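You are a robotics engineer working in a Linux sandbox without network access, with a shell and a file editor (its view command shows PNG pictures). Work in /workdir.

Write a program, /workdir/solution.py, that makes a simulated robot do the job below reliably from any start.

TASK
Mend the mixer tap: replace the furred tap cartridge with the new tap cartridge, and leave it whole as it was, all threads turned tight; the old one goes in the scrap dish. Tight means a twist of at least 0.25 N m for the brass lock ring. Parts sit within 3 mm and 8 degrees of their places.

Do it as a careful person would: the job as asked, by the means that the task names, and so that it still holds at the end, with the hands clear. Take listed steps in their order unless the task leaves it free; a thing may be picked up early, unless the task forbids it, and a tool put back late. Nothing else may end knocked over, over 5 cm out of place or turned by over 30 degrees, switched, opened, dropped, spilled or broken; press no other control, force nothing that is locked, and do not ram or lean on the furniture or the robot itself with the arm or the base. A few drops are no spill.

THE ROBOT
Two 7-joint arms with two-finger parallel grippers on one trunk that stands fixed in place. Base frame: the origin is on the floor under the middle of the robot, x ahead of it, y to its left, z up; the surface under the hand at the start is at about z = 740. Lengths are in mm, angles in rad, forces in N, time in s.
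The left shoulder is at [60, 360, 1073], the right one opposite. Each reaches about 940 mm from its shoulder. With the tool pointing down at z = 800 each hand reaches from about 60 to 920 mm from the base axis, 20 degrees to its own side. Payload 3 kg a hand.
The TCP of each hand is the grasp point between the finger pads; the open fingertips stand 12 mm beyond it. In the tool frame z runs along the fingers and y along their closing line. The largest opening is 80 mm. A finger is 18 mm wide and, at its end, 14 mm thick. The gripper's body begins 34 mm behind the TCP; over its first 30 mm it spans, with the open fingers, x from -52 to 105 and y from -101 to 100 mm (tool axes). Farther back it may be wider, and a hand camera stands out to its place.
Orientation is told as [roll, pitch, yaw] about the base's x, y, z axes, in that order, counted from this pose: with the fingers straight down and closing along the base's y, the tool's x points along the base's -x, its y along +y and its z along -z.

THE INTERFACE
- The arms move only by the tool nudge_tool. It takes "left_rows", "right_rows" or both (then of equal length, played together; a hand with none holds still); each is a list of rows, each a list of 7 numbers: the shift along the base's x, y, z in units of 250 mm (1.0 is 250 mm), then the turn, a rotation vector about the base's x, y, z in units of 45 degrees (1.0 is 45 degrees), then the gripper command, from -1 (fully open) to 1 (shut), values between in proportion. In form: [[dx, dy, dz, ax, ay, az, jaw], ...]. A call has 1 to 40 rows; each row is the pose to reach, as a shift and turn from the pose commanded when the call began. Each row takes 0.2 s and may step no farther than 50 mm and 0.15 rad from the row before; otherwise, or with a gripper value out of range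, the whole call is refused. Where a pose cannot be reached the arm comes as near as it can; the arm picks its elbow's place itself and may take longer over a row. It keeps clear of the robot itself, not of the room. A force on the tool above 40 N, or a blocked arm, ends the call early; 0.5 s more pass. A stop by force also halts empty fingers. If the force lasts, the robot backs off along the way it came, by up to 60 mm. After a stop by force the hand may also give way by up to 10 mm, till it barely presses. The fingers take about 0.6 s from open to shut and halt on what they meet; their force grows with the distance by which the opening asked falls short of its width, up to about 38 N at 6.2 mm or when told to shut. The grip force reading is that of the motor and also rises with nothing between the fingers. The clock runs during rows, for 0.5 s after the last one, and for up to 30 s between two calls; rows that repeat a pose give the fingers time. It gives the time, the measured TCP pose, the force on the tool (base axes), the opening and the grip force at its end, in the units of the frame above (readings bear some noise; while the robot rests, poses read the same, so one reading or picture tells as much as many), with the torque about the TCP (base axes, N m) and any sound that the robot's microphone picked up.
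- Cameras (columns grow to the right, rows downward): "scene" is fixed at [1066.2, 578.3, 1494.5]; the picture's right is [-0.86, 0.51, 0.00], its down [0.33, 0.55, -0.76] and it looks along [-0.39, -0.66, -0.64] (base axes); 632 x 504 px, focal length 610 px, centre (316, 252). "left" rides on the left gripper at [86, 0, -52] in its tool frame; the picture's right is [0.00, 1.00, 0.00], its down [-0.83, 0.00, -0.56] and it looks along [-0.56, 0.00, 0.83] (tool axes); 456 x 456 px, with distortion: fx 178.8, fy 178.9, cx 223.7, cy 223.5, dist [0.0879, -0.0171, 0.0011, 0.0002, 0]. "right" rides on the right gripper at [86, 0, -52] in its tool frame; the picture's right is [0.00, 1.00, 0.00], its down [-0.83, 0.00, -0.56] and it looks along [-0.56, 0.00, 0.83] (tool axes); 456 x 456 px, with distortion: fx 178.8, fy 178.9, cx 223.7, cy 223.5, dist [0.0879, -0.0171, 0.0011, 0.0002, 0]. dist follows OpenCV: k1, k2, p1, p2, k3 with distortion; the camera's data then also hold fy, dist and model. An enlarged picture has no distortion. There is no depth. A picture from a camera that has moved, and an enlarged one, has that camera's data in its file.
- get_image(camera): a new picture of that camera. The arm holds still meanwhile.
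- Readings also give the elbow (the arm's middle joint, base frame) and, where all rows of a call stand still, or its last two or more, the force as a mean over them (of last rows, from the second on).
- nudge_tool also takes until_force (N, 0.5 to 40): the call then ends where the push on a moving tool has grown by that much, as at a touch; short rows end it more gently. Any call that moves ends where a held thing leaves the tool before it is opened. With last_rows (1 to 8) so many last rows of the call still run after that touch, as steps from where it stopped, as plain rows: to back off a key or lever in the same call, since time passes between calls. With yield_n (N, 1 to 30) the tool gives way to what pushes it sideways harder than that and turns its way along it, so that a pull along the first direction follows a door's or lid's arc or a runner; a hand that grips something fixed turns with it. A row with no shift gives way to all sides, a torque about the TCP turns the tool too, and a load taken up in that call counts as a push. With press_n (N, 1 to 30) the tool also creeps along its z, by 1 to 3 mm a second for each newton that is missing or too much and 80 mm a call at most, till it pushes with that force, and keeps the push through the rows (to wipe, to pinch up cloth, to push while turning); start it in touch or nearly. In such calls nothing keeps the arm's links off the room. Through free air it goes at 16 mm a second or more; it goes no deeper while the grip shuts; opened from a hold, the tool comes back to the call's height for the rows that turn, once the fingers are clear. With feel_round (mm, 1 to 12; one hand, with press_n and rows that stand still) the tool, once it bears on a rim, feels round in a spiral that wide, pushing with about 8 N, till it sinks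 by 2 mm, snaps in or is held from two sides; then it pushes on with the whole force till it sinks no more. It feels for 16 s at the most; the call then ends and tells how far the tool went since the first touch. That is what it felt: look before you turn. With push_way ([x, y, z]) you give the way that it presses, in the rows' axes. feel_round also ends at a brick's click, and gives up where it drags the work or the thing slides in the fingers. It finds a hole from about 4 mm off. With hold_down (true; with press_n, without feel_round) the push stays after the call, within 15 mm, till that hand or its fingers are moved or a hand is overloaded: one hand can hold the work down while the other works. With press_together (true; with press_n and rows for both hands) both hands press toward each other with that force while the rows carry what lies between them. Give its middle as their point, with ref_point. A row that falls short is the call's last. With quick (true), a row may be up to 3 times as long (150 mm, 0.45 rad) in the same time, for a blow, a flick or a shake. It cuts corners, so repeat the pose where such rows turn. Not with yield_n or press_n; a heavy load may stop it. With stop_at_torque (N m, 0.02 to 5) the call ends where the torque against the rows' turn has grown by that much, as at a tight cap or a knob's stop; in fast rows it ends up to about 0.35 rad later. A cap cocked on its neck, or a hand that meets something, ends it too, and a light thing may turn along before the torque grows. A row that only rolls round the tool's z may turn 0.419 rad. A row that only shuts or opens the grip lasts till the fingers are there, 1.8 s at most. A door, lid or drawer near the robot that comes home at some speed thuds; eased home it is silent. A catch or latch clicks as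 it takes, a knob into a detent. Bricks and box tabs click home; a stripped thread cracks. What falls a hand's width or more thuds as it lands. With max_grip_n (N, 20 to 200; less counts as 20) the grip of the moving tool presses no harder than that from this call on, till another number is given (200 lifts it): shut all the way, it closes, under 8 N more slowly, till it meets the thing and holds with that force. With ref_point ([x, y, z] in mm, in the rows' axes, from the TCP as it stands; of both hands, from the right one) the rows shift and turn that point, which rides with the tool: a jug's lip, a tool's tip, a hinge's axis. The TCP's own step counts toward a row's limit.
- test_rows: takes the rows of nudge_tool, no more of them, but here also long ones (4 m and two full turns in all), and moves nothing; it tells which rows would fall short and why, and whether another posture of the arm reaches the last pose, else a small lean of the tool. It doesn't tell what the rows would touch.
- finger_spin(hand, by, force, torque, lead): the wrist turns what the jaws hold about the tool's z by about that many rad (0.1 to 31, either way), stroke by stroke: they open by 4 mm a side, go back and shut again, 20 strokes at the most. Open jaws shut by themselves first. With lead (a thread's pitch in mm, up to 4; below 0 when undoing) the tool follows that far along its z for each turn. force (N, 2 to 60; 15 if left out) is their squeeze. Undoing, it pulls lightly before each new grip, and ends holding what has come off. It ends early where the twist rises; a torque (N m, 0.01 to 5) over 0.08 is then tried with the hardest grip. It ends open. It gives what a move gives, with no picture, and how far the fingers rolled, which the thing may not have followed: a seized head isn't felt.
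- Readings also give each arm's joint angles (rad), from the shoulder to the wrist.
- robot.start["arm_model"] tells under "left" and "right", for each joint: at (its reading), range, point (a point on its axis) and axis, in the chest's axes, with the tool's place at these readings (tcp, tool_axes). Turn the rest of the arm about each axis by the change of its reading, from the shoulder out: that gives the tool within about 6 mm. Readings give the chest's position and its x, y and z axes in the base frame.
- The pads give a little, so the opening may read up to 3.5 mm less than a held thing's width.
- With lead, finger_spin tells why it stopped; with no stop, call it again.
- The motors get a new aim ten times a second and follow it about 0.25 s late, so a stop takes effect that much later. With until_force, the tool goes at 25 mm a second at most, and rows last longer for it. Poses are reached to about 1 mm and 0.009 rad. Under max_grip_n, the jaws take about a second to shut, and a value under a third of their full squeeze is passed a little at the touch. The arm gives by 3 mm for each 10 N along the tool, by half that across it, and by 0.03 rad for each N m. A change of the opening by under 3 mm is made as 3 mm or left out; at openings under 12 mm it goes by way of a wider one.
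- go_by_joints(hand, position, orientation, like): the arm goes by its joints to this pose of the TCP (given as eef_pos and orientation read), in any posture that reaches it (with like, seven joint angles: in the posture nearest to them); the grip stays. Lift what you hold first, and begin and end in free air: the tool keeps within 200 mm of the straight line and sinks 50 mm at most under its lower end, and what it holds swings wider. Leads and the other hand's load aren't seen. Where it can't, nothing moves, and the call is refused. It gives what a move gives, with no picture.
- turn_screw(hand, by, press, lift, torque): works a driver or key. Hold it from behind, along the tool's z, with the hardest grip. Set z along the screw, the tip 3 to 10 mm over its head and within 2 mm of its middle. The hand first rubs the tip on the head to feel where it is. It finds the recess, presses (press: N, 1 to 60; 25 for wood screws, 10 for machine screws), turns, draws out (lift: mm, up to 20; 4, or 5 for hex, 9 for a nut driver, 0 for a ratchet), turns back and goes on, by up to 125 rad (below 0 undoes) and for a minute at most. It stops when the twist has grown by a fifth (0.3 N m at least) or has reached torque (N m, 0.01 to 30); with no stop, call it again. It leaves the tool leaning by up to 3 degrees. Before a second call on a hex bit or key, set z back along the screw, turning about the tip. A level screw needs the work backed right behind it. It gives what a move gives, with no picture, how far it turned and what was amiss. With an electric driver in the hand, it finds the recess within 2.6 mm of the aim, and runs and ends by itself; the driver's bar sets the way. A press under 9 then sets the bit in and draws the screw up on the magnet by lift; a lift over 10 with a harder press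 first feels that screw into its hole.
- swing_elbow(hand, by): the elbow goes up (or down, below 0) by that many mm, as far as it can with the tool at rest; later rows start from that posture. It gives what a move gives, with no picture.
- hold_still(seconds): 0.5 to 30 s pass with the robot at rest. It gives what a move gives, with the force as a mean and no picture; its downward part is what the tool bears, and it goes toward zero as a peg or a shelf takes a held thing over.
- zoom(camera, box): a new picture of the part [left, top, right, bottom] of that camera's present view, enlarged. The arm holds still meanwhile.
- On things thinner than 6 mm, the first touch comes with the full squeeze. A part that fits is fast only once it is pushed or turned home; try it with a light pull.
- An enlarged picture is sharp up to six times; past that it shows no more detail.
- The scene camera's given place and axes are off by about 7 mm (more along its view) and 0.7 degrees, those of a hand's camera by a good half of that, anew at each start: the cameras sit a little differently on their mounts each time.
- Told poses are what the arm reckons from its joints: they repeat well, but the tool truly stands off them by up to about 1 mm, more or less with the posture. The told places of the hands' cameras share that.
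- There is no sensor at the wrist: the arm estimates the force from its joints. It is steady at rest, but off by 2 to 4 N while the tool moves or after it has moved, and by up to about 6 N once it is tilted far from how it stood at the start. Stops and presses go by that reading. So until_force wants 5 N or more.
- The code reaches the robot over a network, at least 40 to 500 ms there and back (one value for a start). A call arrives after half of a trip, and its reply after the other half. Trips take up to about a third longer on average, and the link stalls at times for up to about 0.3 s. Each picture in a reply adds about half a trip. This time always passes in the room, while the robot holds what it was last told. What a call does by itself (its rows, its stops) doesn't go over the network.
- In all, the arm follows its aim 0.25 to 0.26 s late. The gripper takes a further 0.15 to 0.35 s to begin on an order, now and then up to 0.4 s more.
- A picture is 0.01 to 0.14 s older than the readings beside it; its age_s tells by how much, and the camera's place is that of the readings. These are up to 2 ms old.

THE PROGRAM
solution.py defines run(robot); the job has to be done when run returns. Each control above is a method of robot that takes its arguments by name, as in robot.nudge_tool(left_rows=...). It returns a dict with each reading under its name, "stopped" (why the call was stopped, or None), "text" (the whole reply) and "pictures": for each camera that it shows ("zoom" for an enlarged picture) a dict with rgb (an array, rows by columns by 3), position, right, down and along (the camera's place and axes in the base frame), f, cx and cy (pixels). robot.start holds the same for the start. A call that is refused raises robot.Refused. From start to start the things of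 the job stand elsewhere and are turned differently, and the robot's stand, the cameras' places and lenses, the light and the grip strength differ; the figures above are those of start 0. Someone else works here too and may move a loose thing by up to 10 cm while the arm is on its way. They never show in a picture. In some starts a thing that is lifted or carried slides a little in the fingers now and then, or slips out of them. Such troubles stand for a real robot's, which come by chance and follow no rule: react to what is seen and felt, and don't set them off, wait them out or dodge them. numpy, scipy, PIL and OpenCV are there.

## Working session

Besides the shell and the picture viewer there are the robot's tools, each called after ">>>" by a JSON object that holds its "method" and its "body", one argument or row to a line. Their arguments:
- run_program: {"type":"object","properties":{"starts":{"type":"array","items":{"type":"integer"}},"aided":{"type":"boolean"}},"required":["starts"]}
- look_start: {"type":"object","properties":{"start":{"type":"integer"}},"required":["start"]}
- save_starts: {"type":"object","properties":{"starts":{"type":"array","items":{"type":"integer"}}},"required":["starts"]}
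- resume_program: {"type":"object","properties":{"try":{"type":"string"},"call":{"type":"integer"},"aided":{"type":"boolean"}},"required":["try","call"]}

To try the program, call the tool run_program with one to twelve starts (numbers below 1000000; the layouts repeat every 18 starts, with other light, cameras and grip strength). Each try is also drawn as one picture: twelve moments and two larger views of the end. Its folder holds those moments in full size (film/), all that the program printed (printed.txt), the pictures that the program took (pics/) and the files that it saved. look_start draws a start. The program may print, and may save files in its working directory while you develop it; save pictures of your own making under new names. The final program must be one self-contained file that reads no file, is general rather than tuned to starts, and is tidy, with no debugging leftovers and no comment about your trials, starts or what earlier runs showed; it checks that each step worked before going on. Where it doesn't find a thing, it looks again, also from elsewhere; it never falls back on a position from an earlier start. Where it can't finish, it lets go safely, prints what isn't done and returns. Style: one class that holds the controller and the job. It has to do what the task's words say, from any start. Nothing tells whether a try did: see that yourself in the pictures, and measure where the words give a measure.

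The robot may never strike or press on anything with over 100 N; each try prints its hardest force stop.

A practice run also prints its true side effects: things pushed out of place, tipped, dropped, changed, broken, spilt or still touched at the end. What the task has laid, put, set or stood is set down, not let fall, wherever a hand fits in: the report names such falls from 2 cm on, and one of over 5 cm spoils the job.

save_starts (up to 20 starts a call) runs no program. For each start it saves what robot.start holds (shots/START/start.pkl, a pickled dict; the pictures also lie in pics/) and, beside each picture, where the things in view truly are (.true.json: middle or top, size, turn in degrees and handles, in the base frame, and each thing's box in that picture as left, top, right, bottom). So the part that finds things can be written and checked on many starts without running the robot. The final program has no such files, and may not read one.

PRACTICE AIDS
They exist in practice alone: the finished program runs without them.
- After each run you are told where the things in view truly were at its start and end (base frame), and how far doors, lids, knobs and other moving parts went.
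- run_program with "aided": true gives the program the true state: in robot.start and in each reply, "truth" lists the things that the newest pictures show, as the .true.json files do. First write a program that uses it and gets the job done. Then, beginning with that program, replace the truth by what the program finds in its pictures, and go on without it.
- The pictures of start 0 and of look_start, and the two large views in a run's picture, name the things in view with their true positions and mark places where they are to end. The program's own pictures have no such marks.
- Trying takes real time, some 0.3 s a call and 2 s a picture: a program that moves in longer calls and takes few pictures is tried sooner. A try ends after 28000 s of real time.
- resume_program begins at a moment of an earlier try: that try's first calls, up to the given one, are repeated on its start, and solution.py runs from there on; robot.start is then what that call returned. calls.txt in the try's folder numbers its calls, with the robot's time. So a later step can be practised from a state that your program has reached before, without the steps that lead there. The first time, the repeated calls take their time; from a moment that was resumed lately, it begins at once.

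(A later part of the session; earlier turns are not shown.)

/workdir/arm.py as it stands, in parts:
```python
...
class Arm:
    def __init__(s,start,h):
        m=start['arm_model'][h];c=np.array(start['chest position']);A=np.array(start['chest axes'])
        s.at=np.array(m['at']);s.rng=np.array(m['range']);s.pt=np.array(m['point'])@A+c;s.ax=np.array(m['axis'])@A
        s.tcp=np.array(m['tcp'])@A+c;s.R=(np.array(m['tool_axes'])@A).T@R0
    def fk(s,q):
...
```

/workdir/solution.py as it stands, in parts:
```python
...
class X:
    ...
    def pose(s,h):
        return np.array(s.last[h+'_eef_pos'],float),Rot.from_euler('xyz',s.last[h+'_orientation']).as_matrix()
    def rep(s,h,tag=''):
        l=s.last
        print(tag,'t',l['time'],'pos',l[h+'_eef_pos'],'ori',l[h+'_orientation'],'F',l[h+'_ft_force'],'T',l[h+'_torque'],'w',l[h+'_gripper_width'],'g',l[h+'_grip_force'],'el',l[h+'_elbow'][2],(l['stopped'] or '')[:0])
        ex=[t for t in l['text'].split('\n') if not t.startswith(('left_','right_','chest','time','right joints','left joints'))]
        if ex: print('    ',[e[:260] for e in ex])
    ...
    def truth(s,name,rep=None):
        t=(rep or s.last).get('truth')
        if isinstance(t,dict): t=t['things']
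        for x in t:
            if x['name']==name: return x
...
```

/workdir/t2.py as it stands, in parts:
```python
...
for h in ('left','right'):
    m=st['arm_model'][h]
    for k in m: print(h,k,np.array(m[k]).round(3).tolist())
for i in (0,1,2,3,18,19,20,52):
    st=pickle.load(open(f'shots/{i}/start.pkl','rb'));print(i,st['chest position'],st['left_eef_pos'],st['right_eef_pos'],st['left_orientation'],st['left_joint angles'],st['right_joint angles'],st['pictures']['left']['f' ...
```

```bash
mkdir -p /workdir/dev && cd /workdir && mv e[0-9]*.py dev/ && cat > core.py <<'E'
"""Mends a mixer tap: strips it, swaps the cartridge and builds it up again."""
from collections import namedtuple

import cv2
import numpy as np
from scipy.optimize import least_squares
from scipy.spatial.transform import Rotation

HANDS = ("left", "right")
UP = np.array([0.0, 0.0, 1.0])
TOOL_DOWN = Rotation.from_matrix(np.diag([-1.0, 1.0, -1.0]))
TABLE_Z, MAT_Z, DISH_FLOOR_Z = 740.0, 752.0, 756.0
CARRY_Z, HIGH_Z = 965.0, 1080.0

# Sizes in mm. seat: height of the part's foot on the tap; hold: height of the grip over that foot.
Part = namedtuple("Part", "seat height hold width opening")
PARTS = {
    "lever": Part(894.0, 25.0, 13.5, 42.3, 66.0),
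    "dome": Part(863.0, 27.0, 13.5, 46.9, 70.0),
    "ring": Part(865.0, 17.0, 13.5, 40.0, 60.0),
    "old cartridge": Part(849.0, 62.0, 44.0, 16.8, 42.0),
    "new cartridge": Part(849.0, 62.0, 44.0, 16.8, 42.0),
}
THREAD_PITCH = 1.5

# What each thing takes up about its own foot: x from, x to, y from, y to, top.
BULK = {
    "tap": [(-62, 62, -72, 72, 31), (-27, 130, -27, 27, 175)],
    "dish": [(-51, 51, -51, 51, 23)],
    "lever": [(-22, 76, -22, 22, 33)],
    "dome": [(-24, 24, -24, 24, 28)],
    "ring": [(-21, 21, -21, 21, 18)],
    "old cartridge": [(-15, 15, -15, 15, 63)],
    "new cartridge": [(-15, 15, -15, 15, 63)],
}
# The leaflet leans back behind the tap: foot and top edge along the spout, half width, top height.
LEAFLET_FOOT, LEAFLET_EDGE, LEAFLET_HALF, LEAFLET_TOP = -120.0, -272.0, 255.0, 1005.0

Place = namedtuple("Place", "foot yaw")


def spin(angle):
    """The turn about the vertical."""
    return Rotation.from_rotvec(UP * angle)


def wrap(angle, period=2 * np.pi):
    """The angle nearest to zero among those a whole number of periods away."""
    return (angle + period / 2) % period - period / 2


class TapMender:
    """The controller of both arms and the job that it does."""

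    def __init__(self, robot):
        self.robot = robot
        self.now = robot.start
        self.opening = {hand: 80.0 for hand in HANDS}
        self.places = {}
        self.axis = {}
        model = robot.start["arm_model"]
        chest = np.array(robot.start["chest position"])
        self.shoulder = {hand: chest + model[hand]["point"][0] for hand in HANDS}
        self.roll_sign = {hand: -np.sign(np.dot(model[hand]["axis"][6], model[hand]["tool_axes"][2]))
                          for hand in HANDS}
        self.roll_range = {hand: np.sort(self.roll_sign[hand] * np.array(model[hand]["range"][6]))
                           for hand in HANDS}
        joints = np.array(model["left"]["point"])
        self.upper_arm = np.linalg.norm(joints[3] - joints[0])
        self.forearm = np.linalg.norm(joints[4] - joints[3])
        to_tcp = np.array(model["left"]["tcp"]) - joints[4]
        self.wrist_length = np.dot(to_tcp, model["left"]["tool_axes"][2])
        self.wrist_offset = np.sqrt(to_tcp @ to_tcp - self.wrist_length ** 2)

    # ------------------------------------------------------------------ readings

    def tcp(self, hand):
        return np.array(self.now[hand + "_eef_pos"], float)

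    def turn(self, hand):
        return Rotation.from_euler("xyz", self.now[hand + "_orientation"])

    def width(self, hand):
        return self.now[hand + "_gripper_width"]

    def bearing(self, hand, point):
        """The direction in which the arm has to stretch toward a point."""
        way = point[:2] - self.shoulder[hand][:2]
        return np.arctan2(way[1], way[0])

    def yaw(self, hand):
        """The hand's turn about the vertical, counted on through whole turns by the last joint."""
        rough = self.bearing(hand, self.tcp(hand)) + self.roll_sign[hand] * self.now[hand + "_joint angles"][6]
        x, y, z, w = self.turn(hand).as_quat()
        return rough + wrap(2 * np.arctan2(z, w) - rough)

    # ------------------------------------------------------------------ reach and clearance

    def wrist(self, hand, point, lean=0.0):
        """Where the wrist is with the TCP at a point and the fingers leaning outward."""
        angle = self.bearing(hand, point)
        out = np.array([np.cos(angle), np.sin(angle), 0.0])
        along = out * np.sin(lean) - UP * np.cos(lean)
        return point - self.wrist_length * along - self.wrist_offset * (out * np.cos(lean) + UP * np.sin(lean))

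    def slack(self, hand, point, lean=0.0):
        """How much farther the arm could comfortably stretch."""
        stretch = np.linalg.norm(self.wrist(hand, point, lean) - self.shoulder[hand])
        return self.upper_arm + self.forearm - 10.0 - stretch

    def lean(self, hand, point):
        """The least outward lean of the fingers with which the hand reaches a point."""
        for lean in np.arange(0.0, 0.6, 0.01):
            if self.slack(hand, point, lean) >= 0:
                angle = self.bearing(hand, point)
                return Rotation.from_rotvec(lean * np.array([np.sin(angle), -np.cos(angle), 0.0]))
        raise RuntimeError(f"the {hand} hand cannot reach {np.round(point)}")

    def yaw_range(self, hand, point):
        return self.bearing(hand, point) + self.roll_range[hand] + [0.35, -0.35]

    def usable_yaw(self, hand, point, yaw, period=2 * np.pi):
        """The yaw nearest to straight ahead that equals the given one and that the wrist allows, or None."""
        low, high = self.yaw_range(hand, point)
        options = [option for option in wrap(yaw, period) + period * np.arange(-2, 3) if low <= option <= high]
        return min(options, key=abs) if options else None

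    def in_tap_frame(self, points):
        tap = self.places["tap"]
        return spin(-tap.yaw).apply(points - tap.foot * [1, 1, 0])

    def forearm_clearance(self, hand, point):
        """Distance from the middle of the forearm to the leaflet's top edge, with the elbow up."""
        shoulder, wrist = self.shoulder[hand], self.wrist(hand, point)
        span = min(np.linalg.norm(wrist - shoulder), self.upper_arm + self.forearm - 1.0)
        along = (wrist - shoulder) / np.linalg.norm(wrist - shoulder)
        across = UP - along * along[2]
        ahead = (span ** 2 + self.upper_arm ** 2 - self.forearm ** 2) / (2 * span)
        elbow = shoulder + along * ahead + across / np.linalg.norm(across) * np.sqrt(self.upper_arm ** 2 - ahead ** 2)
        x, y, z = self.in_tap_frame(np.linspace(elbow, wrist, 20)).T
        return np.linalg.norm([x - LEAFLET_EDGE, np.maximum(np.abs(y) - LEAFLET_HALF, 0), z - LEAFLET_TOP], axis=0).min()

    def skyline(self, points, ignore, margin):
        """The height of whatever stands within a margin of each point."""
        x, y, _ = self.in_tap_frame(points).T
        rise = (x - margin - LEAFLET_FOOT) / (LEAFLET_EDGE - LEAFLET_FOOT)
        tops = np.where((rise > 0) & (np.abs(y) < LEAFLET_HALF + margin),
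                        TABLE_Z + np.minimum(rise, 1) * (LEAFLET_TOP - TABLE_Z), 0.0)
        tops = np.maximum(tops, self.clutter(points, margin))
        for name, place in self.places.items():
            if name != ignore:
                x, y, _ = spin(-place.yaw).apply(points - place.foot).T
                for x0, x1, y0, y1, top in BULK[name]:
                    near = np.hypot(x - np.clip(x, x0, x1), y - np.clip(y, y0, y1)) <= margin
                    tops = np.where(near, np.maximum(tops, place.foot[2] + top), tops)
        return tops

    def hand_fits(self, point, turn, opening, ignore=None, margin=10.0):
        """Whether fingers and gripper body keep a margin from everything in this pose."""
        body = [(x, y, -31.0) for x in np.linspace(-52, 105, 12) for y in np.linspace(-101, 101, 15)]
        fingers = [(x, side * (opening / 2 + y), 12.0) for x in (-9, 9) for side in (-1, 1) for y in (0, 14)]
        points = point + (turn * TOOL_DOWN).apply(body + fingers)
        return bool(np.all(points[:, 2] > self.skyline(points, ignore, margin)))

    # ------------------------------------------------------------------ moving

    def nudge(self, hand, shift=(0, 0, 0), turn=(0, 0, 0), pace=40.0, swing=0.14, rest=0, **options):
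        """Shifts and turns the hand from its commanded pose; returns whether something stopped it."""
        shift, turn = np.asarray(shift, float), np.asarray(turn, float)
        count = int(np.clip(np.ceil(max(np.linalg.norm(shift) / pace, np.linalg.norm(turn) / swing)), 1, 40 - rest))
        step = np.r_[shift / 250.0, turn / (np.pi / 4)] / count
        jaw = 1.0 - self.opening[hand] / 40.0
        rows = [(step * min(row, count)).tolist() + [jaw] for row in range(1, count + rest + 1)]
        self.now = self.robot.nudge_tool(**{hand + "_rows": rows}, **options)
        return self.now["stopped"] is not None

    def jaws(self, hand, opening):
        self.opening[hand] = opening
        self.nudge(hand)
        return self.width(hand)

    def move(self, hand, point, turn, within=None, pace=40.0):
        """Goes straight through free air to a pose, and corrects it until it is met closely enough."""
        for _ in range(4):
            if self.nudge(hand, point - self.tcp(hand), (turn * self.turn(hand).inv()).as_rotvec(), pace):
                raise RuntimeError(f"the {hand} hand was stopped: {self.now['stopped']}")
            miss = np.linalg.norm(point - self.tcp(hand)) + 50.0 * (turn * self.turn(hand).inv()).magnitude()
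            if miss < (within or 5.0):
                return
        if miss > 5.0:
            raise RuntimeError(f"the {hand} hand did not get to {np.round(point)}")

    def go(self, hand, point, yaw, within=None, pace=40.0):
        """As move, with the fingers as nearly straight down as the reach allows."""
        here, now = self.tcp(hand), self.yaw(hand)
        if abs(yaw - now) > 2.8:
            self.go(hand, (here + point) / 2, (now + yaw) / 2, pace=pace)
        self.move(hand, point, self.lean(hand, point) * spin(yaw), within, pace)

    def travel(self, hand, point, yaw, within=None):
        """Goes up, across over everything on the table, and down to a pose."""
        here = self.tcp(hand)
        if np.linalg.norm(point[:2] - here[:2]) > 25.0 or abs(yaw - self.yaw(hand)) > 0.3:
            if here[2] < CARRY_Z - 10:
                self.go(hand, np.r_[here[:2], CARRY_Z], self.yaw(hand))
            if here[2] > HIGH_Z - 10 and point[2] < HIGH_Z - 10:
                self.go(hand, self.gateway(hand, point), yaw)
            if point[2] < CARRY_Z - 10:
                self.go(hand, np.r_[point[:2], CARRY_Z], yaw)
        self.go(hand, point, yaw, within)

    def gateway(self, hand, point):
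        """The point high over the leaflet, as near above the given one as an upright hand reaches."""
        gate = np.r_[point[:2], HIGH_Z]
        angle = self.bearing(hand, point)
        return gate + min(self.slack(hand, gate), 0.0) * np.array([np.cos(angle), np.sin(angle), 0.0])

    def withdraw(self, hand):
        """Takes the hand up and back to its own side, out of the other's way and of the camera's view."""
        here = self.tcp(hand)
        rest = self.shoulder[hand] * [1, 1.3, 0] + [400.0, 0.0, HIGH_Z + 30.0]
        if np.linalg.norm(here - rest) < 20:
            return
        if here[2] < CARRY_Z - 10:
            self.go(hand, np.r_[here[:2], CARRY_Z], self.yaw(hand))
        if here[2] < HIGH_Z - 10:
            self.go(hand, self.gateway(hand, here), self.yaw(hand))
        self.go(hand, rest, 0.0)

    def lower(self, hand, height, expected=None, force=6.0):
        """Lowers the hand to a height or to a touch; an early touch is tried again. Returns whether it touched."""
        expected = height if expected is None else expected
        for attempt in range(4):
            before = self.tcp(hand)[2]
            if not self.nudge(hand, UP * (height - before), pace=5.0, until_force=force):
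                return False
            if self.tcp(hand)[2] < expected + 1.5 or (attempt and before - self.tcp(hand)[2] < 1.5):
                break
        return True

    def roll(self, hand, angle, lead=0.0, swing=0.4, **options):
        """Turns the upright hand about its own axis, following a thread of the given pitch."""
        return self.nudge(hand, UP * lead * angle / (2 * np.pi), self.turn(hand).apply(UP) * angle, swing=swing, **options)

    # ------------------------------------------------------------------ handling

    def on_axis(self, hand, height):
        return np.r_[self.axis[hand][:2], height]

    def holds(self, hand, name):
        return abs(self.width(hand) - PARTS[name].width) < 2.5

    def grip(self, hand, name):
        self.jaws(hand, 0.0)
        if not self.holds(hand, name):
            raise RuntimeError(f"the {name} is not in the grip (width {self.width(hand)})")

    def grip_yaws(self, hand, name, place, yaws):
        """Those of the yaws at which the hand fits round a part standing at a place."""
        part = PARTS[name]
        point = place.foot + UP * part.hold
        usable = [self.usable_yaw(hand, point, yaw) for yaw in yaws]
        return [yaw for yaw in usable if yaw is not None and self.hand_fits(point, spin(yaw), part.opening, name)]

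    def free_place(self, hand, name):
        """A bare spot near the tap where this hand can set a part down and fetch it again."""
        tap = self.places["tap"]
        offsets = [(x, y, 0) for x in range(-80, 181, 15) for y in range(-510, 511, 15)]
        for offset in sorted(offsets, key=np.linalg.norm):
            foot = tap.foot + spin(tap.yaw).apply(offset)
            ground = self.ground(foot)
            if ground is None:
                continue
            foot[2] = ground
            point = foot + UP * PARTS[name].hold
            if self.slack(hand, point) < 5 or self.forearm_clearance(hand, point) < 95:
                continue
            for yaw in tap.yaw + np.array([0, np.pi / 2, -np.pi / 2]):
                place = Place(foot, yaw)
                if self.has_room(name, place) and self.grip_yaws(hand, name, place, [yaw]):
                    return place
        raise RuntimeError(f"there is no free place for the {name}")

    def has_room(self, name, place):
        """Whether a part at this place would stand well apart from everything else."""
        x0, x1, y0, y1, _ = BULK[name][0]
        outline = [(x, y, 0) for x in np.linspace(x0, x1, 5) for y in (y0, 0, y1)]
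        return not self.skyline(place.foot + spin(place.yaw).apply(outline), name, 22.0).any()

    def set_down(self, hand, name, place, yaw):
        part = PARTS[name]
        point = place.foot + UP * part.hold
        self.travel(hand, point + UP * 22, yaw)
        self.snapshot(hand, name, 'down')
        if not self.holds(hand, name):
            raise RuntimeError(f"the {name} slipped out")
        self.lower(hand, point[2] - 3, point[2])
        self.places[name] = Place(np.r_[self.tcp(hand)[:2], place.foot[2]], place.yaw)
        self.jaws(hand, part.opening)
        self.nudge(hand, UP * 50)

    def park(self, hand, name):
        place = self.free_place(hand, name)
        self.set_down(hand, name, place, self.usable_yaw(hand, place.foot, place.yaw))

    def fetch(self, hand, name):
        """Picks a part up from the table; returns the hand's yaw relative to the part's."""
        part = PARTS[name]
        self.opening[hand] = part.opening
        for _ in range(5):
            place = self.places[name]
            turns = [0] if name == "lever" else [0, np.pi / 2, -np.pi / 2, np.pi]
            if name == "new cartridge":
                turns = [np.pi / 2, -np.pi / 2, 0, np.pi, 0.8, -0.8, 2.4, -2.4]
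                yaws = sorted(self.grip_yaws(hand, name, place, place.yaw + np.array(turns[:2])), key=abs) or self.grip_yaws(hand, name, place, place.yaw + np.array(turns))
            else:
                yaws = self.grip_yaws(hand, name, place, place.yaw + np.array(turns))
            if not yaws:
                raise RuntimeError(f"no room for the hand at the {name}")
            self.travel(hand, place.foot + UP * (part.height + 45), yaws[0])
            seen = self.places[name] = self.find(hand, name, place)
            if np.linalg.norm(seen.foot - place.foot) < 6:
                break
        point = seen.foot + UP * part.hold
        self.go(hand, point + UP * 25, yaws[0], within=0.8)
        if self.lower(hand, point[2]) and self.tcp(hand)[2] > point[2] + 3:
            raise RuntimeError(f"the fingers met something at the {name}")
        self.grip(hand, name)
        del self.places[name]
        self.nudge(hand, UP * 40, pace=15.0)
        self.snapshot(hand, name, 'up')
        return self.yaw(hand) - seen.yaw

    def over_tap(self, hand, name, height, yaw):
        self.travel(hand, self.on_axis(hand, height), yaw)
        self.axis[hand] = self.find_on_tap(hand, name)

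    def reach_for(self, hand, name, yaw):
        """Grips a part that sits on the tap."""
        part = PARTS[name]
        self.opening[hand] = part.opening
        self.over_tap(hand, name, 955.0, yaw)
        point = self.on_axis(hand, part.seat + part.hold)
        self.move(hand, point + UP * 25, self.lean(hand, point + UP * 45) * spin(yaw), within=0.5)
        if self.lower(hand, point[2]) and self.tcp(hand)[2] > point[2] + 3:
            raise RuntimeError(f"the fingers met something at the {name}")
        self.grip(hand, name)

    def pull_off(self, hand, name):
        part = PARTS[name]
        self.reach_for(hand, name, self.places["tap"].yaw)
        self.nudge(hand, UP * 14, pace=2.0)
        self.nudge(hand, UP * (917 + part.hold - self.tcp(hand)[2]), pace=8.0)
        self.snapshot(hand, name, 'off')
        if not self.holds(hand, name):
            raise RuntimeError(f"the {name} did not come off")

    def unscrew_ring(self, hand):
        low, high = self.yaw_range(hand, self.axis[hand])
        stroke = min(high - low, 4.8)
        self.reach_for(hand, "ring", low)
        height, turned = PARTS["ring"].seat + PARTS["ring"].hold, 0.0
        while True:
            if not turned:
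                self.roll(hand, 0.6, THREAD_PITCH, swing=0.1)
            self.roll(hand, stroke - (0.0 if turned else 0.6), THREAD_PITCH, swing=0.3)
            turned += stroke
            if turned > 15.0:
                before = self.tcp(hand)[2]
                held = self.nudge(hand, UP * 5, pace=1.0, until_force=6.0)
                if not held:
                    break
                self.nudge(hand, UP * (before - self.tcp(hand)[2]))
            if turned > 40.0:
                raise RuntimeError("the lock ring does not come off")
            self.jaws(hand, 54.0)
            self.roll(hand, -stroke)
            self.move(hand, self.on_axis(hand, height + THREAD_PITCH * min(turned, 19.0) / (2 * np.pi)), spin(low), within=0.6)
            self.grip(hand, "ring")
        self.nudge(hand, UP * (931 - self.tcp(hand)[2]), pace=8.0)
        self.snapshot(hand, "ring", 'off')

    def scrap_old_cartridge(self, hand):
        name = "old cartridge"
        self.reach_for(hand, name, self.places["tap"].yaw)
        self.nudge(hand, UP * 36, pace=3.0)
        self.snapshot(hand, name, 'off')
        dish = self.places["dish"]
        self.travel(hand, np.r_[dish.foot[:2], CARRY_Z], 0.0)
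        dish = self.places["dish"] = self.find(hand, "dish", dish)
        place = Place(np.r_[dish.foot[:2], DISH_FLOOR_Z], 0.0)
        yaws = self.grip_yaws(hand, name, place, [0, 0.8, -0.8, np.pi / 2, -np.pi / 2, np.pi])
        self.set_down(hand, name, place, yaws[0])

    def bring(self, hand, name, yaw, height):
        """Carries a held part over the tap and lines it up just above a height."""
        self.over_tap(hand, "under " + name, CARRY_Z, yaw)
        self.snapshot(hand, name, 'on')
        if not self.holds(hand, name):
            raise RuntimeError(f"the {name} slipped out")
        point = self.on_axis(hand, height)
        self.move(hand, point, self.lean(hand, point) * spin(yaw), within=0.4)

    def seat(self, hand, height):
        """Lowers a held part to its rest; where it bears on a rim, feels for the way in."""
        self.lower(hand, height - 4, height)
        if self.tcp(hand)[2] > height + 4.0:
            self.nudge(hand, rest=2, press_n=10.0, feel_round=3.0)

    def fit_cartridge(self, hand):
        name = "new cartridge"
        part = PARTS[name]
        offset = self.fetch(hand, name)
        yaw = self.usable_yaw(hand, self.axis[hand], self.places["tap"].yaw + np.pi / 2 + offset, np.pi)
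        self.bring(hand, name, yaw, 875 + part.hold + 12)
        self.seat(hand, part.seat + part.hold)
        self.snapshot(hand, name, 'in')
        self.jaws(hand, part.opening)
        self.nudge(hand, UP * 45)

    def screw_ring_on(self, hand):
        part = PARTS["ring"]
        self.fetch(hand, "ring")
        low, high = self.yaw_range(hand, self.axis[hand])
        stroke = min(high - low, 4.8)
        self.bring(hand, "ring", high, 912 + part.hold + 5)
        self.seat(hand, part.seat + part.hold + 4.5)
        turned = 0.0
        while turned < 40:
            start = self.yaw(hand)
            stopped = self.roll(hand, -stroke, THREAD_PITCH, swing=0.25 if turned < 12 else 0.12, stop_at_torque=0.35)
            turned += start - self.yaw(hand)
            if stopped:
                for _ in range(8):
                    if self.now[hand + "_torque"][2] > 0.6:
                        break
                    self.roll(hand, -0.08, THREAD_PITCH, rest=2)
            twist = self.now[hand + "_torque"][2]
            self.jaws(hand, 54.0)
            self.nudge(hand, rest=2)
            twist -= self.now[hand + "_torque"][2]
            print("turned", round(turned, 2), "twist", round(twist, 2), stopped)
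            if twist > 0.36:
                break
            self.roll(hand, high - self.yaw(hand))
            self.move(hand, self.on_axis(hand, part.seat + part.hold + max(4.5 - THREAD_PITCH * turned / (2 * np.pi), 0)), spin(high), within=0.6)
            self.grip(hand, "ring")
        self.nudge(hand, UP * 60)

    def press_on(self, hand, name):
        part = PARTS[name]
        offset = self.fetch(hand, name)
        yaw = self.places["tap"].yaw + (offset if name == "lever" else 0.0)
        self.bring(hand, name, wrap(yaw), 912 + part.hold + 5)
        self.seat(hand, part.seat + part.hold + 1)
        self.jaws(hand, part.opening)
        top = part.seat + part.height + 12.0
        self.nudge(hand, UP * 40)
        self.opening[hand] = 23.0 if name == "dome" else 0.0
        self.move(hand, self.on_axis(hand, top + 14), spin(wrap(yaw)), within=1.0)
        self.nudge(hand, UP * -45, pace=4.0, until_force=32.0)
        print(name, "pressed", self.tcp(hand), "snap" in self.now["text"])
        self.nudge(hand, UP * 45)

    # ------------------------------------------------------------------ the job

    def mend(self):
        for hand in HANDS:
            self.withdraw(hand)
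        self.survey()
        tap = self.places["tap"]
        main = max(HANDS, key=lambda hand: self.slack(hand, tap.foot + UP * 150))
        other = HANDS[main == "left"]
        self.calibrate(other)
        self.withdraw(other)
        self.calibrate(main)
        for name in ("lever", "dome"):
            self.pull_off(main, name)
            self.park(main, name)
        self.unscrew_ring(main)
        self.park(main, "ring")
        self.withdraw("right")
        self.scrap_old_cartridge("left")
        self.withdraw("left")
        self.fit_cartridge("right")
        self.withdraw(other)
        self.screw_ring_on(main)
        self.press_on(main, "dome")
        self.press_on(main, "lever")
        self.over_tap(main, "lever", 960.0, tap.yaw)
        self.withdraw(main)
E
cat > aided.py <<'E'

import json, traceback
NAMES={'lever':'tap lever','dome':'chrome dome','ring':'brass lock ring','old cartridge':'furred tap cartridge','new cartridge':'new tap cartridge','dish':'scrap dish','tap':'mixer tap body'}
class Proxy:
    def __init__(s,r):
        s.r=r;s.start=r.start;s.Refused=r.Refused;s.n=0;s.log=open('log.txt','w');s.truth={};s.note(r.start);s.meta=[];s.last=r.start
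    def note(s,rep):
        t=rep.get('truth')
        if isinstance(t,dict): t=t['things']
        for x in t or []: s.truth[x['name']]=x
    def __getattr__(s,name):
        def f(**kw):
            rep=getattr(s.r,name)(**kw);s.n+=1;s.note(rep)
            st='/'.join(fr.name for fr in traceback.extract_stack()[:-1] if fr.name not in('run','mend','<module>','nudge') and 'solution' in fr.filename)
            if name=='nudge_tool':
                s.last=rep
                h='left' if 'left_rows' in kw else 'right';r=np.array(kw[h+'_rows'][-1])
                ex=[t[:150] for t in rep['text'].split('\n') if not t.startswith(('left_','right_','chest','time','right joints','left joints'))]
                print(s.n,rep['time'],st,h[0],len(kw[h+'_rows']),(r[:3]*250).round(1).tolist(),round(r[5]*np.pi/4,2),{k:v for k,v in kw.items() if 'rows' not in k} or '','->',rep[h+'_eef_pos'],rep[h+'_orientation'],'F',rep[h+'_ft_force'],'Tz',rep[h+'_torque'][2],'w',rep[h+'_gripper_width'],'g',rep[h+'_grip_force'],'el',rep[h+'_elbow'][2],ex or '',file=s.log,flush=True)
            else:
                print(s.n,st,name,kw,file=s.log,flush=True)
                t=rep.get('truth')
                if isinstance(t,dict): t=t['things']
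                s.meta.append(dict(n=s.n,st=st,kw=kw,tag=s.__dict__.get('tag'),now={k:v for k,v in s.last.items() if k.startswith(('left_','right_'))},truth=t))
                if t: print('     ',[(x['name'][:7],x.get('centre',x.get('top')),x.get('yaw'),x.get('tilt')) for x in t if x['name'] in NAMES.values()],file=s.log,flush=True)
                json.dump(s.meta,open('meta.json','w'))
            return rep
        return f
def project(cam,P):
    P=np.atleast_2d(np.asarray(P,float))-np.asarray(cam['position'])
    x=P@np.asarray(cam['right']);y=P@np.asarray(cam['down']);z=P@np.asarray(cam['along'])
    x=x/z;y=y/z
    k1,k2,p1,p2,k3=cam['dist'];r2=x*x+y*y;g=1+k1*r2+k2*r2*r2
    return np.c_[cam['cx']+cam['f']*x*g,cam['cy']+cam['f']*y*g]
class Aided(TapMender):
    def zoom(s,h,P,r,tag):
        p=s.tcp(h);T=(s.turn(h)*TOOL_DOWN).as_matrix()
        cam=dict(position=p+T@[86,0,-52],right=T@[0,1,0],down=T@[-.8275,0,-.5615],along=T@[-.5615,0,.8275],**{k:s.robot.start['pictures'][h][k] for k in ('f','cx','cy','dist')})
        half=int(np.clip(r*179/np.dot(P-cam['position'],cam['along']),38,228))
        u,v=np.clip(project(cam,P)[0],half,456-half).astype(int).tolist()
        s.robot.tag=tag
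        s.robot.zoom(camera=h,box=[u-half,v-half,u+half,v+half])
    def true(s,name):
        t=s.robot.truth[NAMES[name]];c=np.array(t['centre'],float);c[2]=t['foot_top_z'][0];yaw=np.radians(t['yaw'])
        if t['tilt']>10: raise RuntimeError(name+' is tilted '+str(t))
        if name=='lever':
            yaw-=np.pi/2;c-=spin(yaw).apply([26.5,0,0])
        return Place(c,yaw if name in('lever','new cartridge') else s.places[name].yaw if name in s.places else 0.)
    def survey(s):
        s.robot.tag='survey';s.robot.get_image(camera='scene')
        d=s.robot.truth['chrome dome']['centre']
        s.places['tap']=Place(np.array([d[0],d[1],MAT_Z]),0.)
        s.places['dish']=Place(np.array([d[0]-35.,d[1]+165,MAT_Z]),0.)
        s.places['new cartridge']=s.true('new cartridge')
    def ground(s,p):
        x,y,_=s.in_tap_frame(p)
        if abs(x-35)<140-35 and abs(y)<230-35: return MAT_Z
        if -100<x<140 and abs(y)>230+35: return TABLE_Z
    def clutter(s,P,m):
        x,y,_=s.in_tap_frame(P).T
        return np.where((abs(x+90)<150+m)&(abs(y+465)<115+m),860.,0.)
    def calibrate(s,h):
        T=s.places['tap'].foot*[1,1,0]+UP*919;s.axis[h]=T.copy()
        lo,hi=s.yaw_range(h,T);sg=1 if h=='right' else -1
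        s.travel(h,T+UP*130,0.)
        s.robot.tag='wide';s.robot.get_image(camera=h)
        s.zoom(h,T-UP*137,130,'block')
        for d,yaws in((130,(0,sg*2.6)),(42,(sg*2.6,0))):
            L=s.lean(h,T+UP*d)
            for y in yaws:
                if abs(y-s.yaw(h))>1: s.roll(h,y-s.yaw(h))
                else: s.move(h,T+L.apply(UP)*d,L*spin(y))
                s.zoom(h,T,30,'cal')
    def find(s,h,name,place):
        s.zoom(h,place.foot+UP*(10 if name=='dish' else PARTS[name].height/2),90 if name=='dish' else 42,'find '+name)
        if name=='dish':
            t=s.robot.truth.get('scrap dish') or s.robot.truth['mixer scrap'];c=t.get('centre') or t['top'];p=Place(np.array([c[0],c[1],MAT_Z]),0.)
        else:
            s.robot.get_image(camera='scene')
            p=s.true(name)
        if np.linalg.norm(p.foot-place.foot)>3: print('MOVED',name,p.foot-place.foot,p.yaw-place.yaw)
        return p
    def find_on_tap(s,h,name):
        z=919 if name=='lever' else 885
        s.zoom(h,s.on_axis(h,z),36,'tap '+name)
        return s.axis[h]
    def snapshot(s,h,name,tag):
        s.zoom(h,s.tcp(h)-UP*(15 if 'cart' in name else 3),38,'hand '+name+' '+tag)
        t=s.robot.truth.get(NAMES[name])
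        if t:
            c=np.array(t['centre'],float)
            if name=='lever': c-=spin(np.radians(t['yaw']-90)).apply([26.5,0,0])
            print(tag,name,(c-s.tcp(h))[:2].round(1),round(s.tcp(h)[2]-t['foot_top_z'][0],1),'tilt',t['tilt'],'w',s.width(h),end=' | ')
def run(robot):
    r=Proxy(robot);m=Aided(r)
    try: m.mend()
    except RuntimeError as e:
        print('FAIL',e,r.n);traceback.print_exc(file=r.log);r.log.flush();r.get_image(camera='scene')
    print('time',m.now['time'],'calls',r.n)
E
cat core.py aided.py > solution.py; python3 -c "import solution"
```

```text
(no output)
```

>>> {"method": "run_program", "body": {
  "starts": [0,12],
  "aided": true
}}

```text
start 0: the program ran to its end; ended at 197 s after 131 calls; force stops 0; side effects: none; picture: runs/015_start0/film.png
truly, at the start (base frame, mm): new tap cartridge middle [690.0, -108.0, 783.0], turned 7.0 degrees; chrome dome middle [774.0, 40.0, 877.0], turned 90.0 degrees; tap lever middle [801.0, 40.0, 910.0], turned 90.0 degrees; mixer scrap top [739.0, 205.0, 756.0], turned 90.0 degrees; mixer tap leaflet middle [548.0, 66.0, 873.0], turned 87.0 degrees; teal t-shirt middle [693.0, -428.0, 776.0], its own corners (two of the hem, then the upper outer ends) [[689.0, -349.0, 745.0], [697.0, -421.0, 745.0], [595.0, -477.0, 745.0], [770.0, -373.0, 745.0]], the middle of its top edge [670.0, -512.0, 749.0], 21% lying open
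truly, at the end (base frame, mm): new tap cartridge middle [690.0, -108.0, 783.0], turned 7.0 degrees; chrome dome middle [693.0, 415.0, 753.0], turned 90.0 degrees; tap lever middle [796.0, 370.0, 756.0], turned 90.0 degrees; furred tap cartridge middle [739.0, 205.0, 787.0], turned 82.0 degrees; mixer scrap top [739.0, 205.0, 756.0], turned 90.0 degrees; teal t-shirt middle [693.0, -428.0, 776.0], its own corners (two of the hem, then the upper outer ends) [[689.0, -349.0, 745.0], [697.0, -421.0, 745.0], [595.0, -477.0, 745.0], [770.0, -373.0, 745.0]], the middle of its top edge [670.0, -512.0, 749.0], 21% lying open; ironing tray middle [684.0, -425.0, 755.0], turned 180.0 degrees
off lever [0.2 0.2] 13.1 tilt 0 w 42.2 | down lever [ 0.2 -0.2] 13.7 tilt 0 w 42.2 | off dome [-0.2 -0.3] 13.7 tilt 0 w 47.0 | down dome [-0.5 -0.2] 14.3 tilt 0 w 47.0 | off ring [-0.1  0.1] 13.4 tilt 0 w 40.0 | down ring [ 0.1 -0.5] 14.2 tilt 0 w 40.0 | off old cartridge [-0.3  0.2] 45.1 tilt 0 w 16.5 | down old cartridge [-0.9  0.5] 45.1 tilt 0 w 16.8 | FAIL no room for the hand at the new cartridge 130
time 196.8 calls 131

start 12: the program ran to its end; ended at 42 s after 41 calls; force stops 0; side effects: mixer lever is still touched; picture: runs/015_start12/film.png
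truly, at the start (base frame, mm): new tap cartridge middle [683.0, -282.0, 783.0], turned -44.0 degrees; chrome dome middle [774.0, -60.0, 877.0], turned 90.0 degrees; tap lever middle [801.0, -60.0, 910.0], turned 90.0 degrees; mixer scrap top [739.0, 105.0, 756.0], turned 90.0 degrees; mixer tap leaflet middle [554.0, -25.0, 873.0], turned 90.0 degrees; scrap dish middle [739.0, 105.0, 763.0], turned 90.0 degrees; mixer tap body middle [802.0, -60.0, 813.0], turned 90.0 degrees
truly, at the end (base frame, mm): new tap cartridge middle [683.0, -282.0, 783.0], turned -44.0 degrees; brass lock ring middle [772.0, -61.0, 873.0], turned 90.0 degrees; chrome dome middle [772.0, -61.0, 877.0], turned 90.0 degrees; tap lever middle [801.0, -61.0, 933.0], turned 90.0 degrees; furred tap cartridge middle [772.0, -61.0, 880.0], turned 90.0 degrees; mixer scrap top [739.0, 105.0, 756.0], turned 90.0 degrees; mixer tap body middle [800.0, -61.0, 813.0], turned 90.0 degrees; tap mending board middle [809.0, -60.0, 746.0], turned 90.0 degrees; mixer tap leaflet middle [554.0, -25.0, 873.0], turned 90.0 degrees; scrap dish middle [739.0, 105.0, 763.0], turned 90.0 degrees
off lever [ 0.3 -0.4] 12.7 tilt 0 w 42.2 | FAIL there is no free place for the lever 40
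time 42.2 calls 41
```

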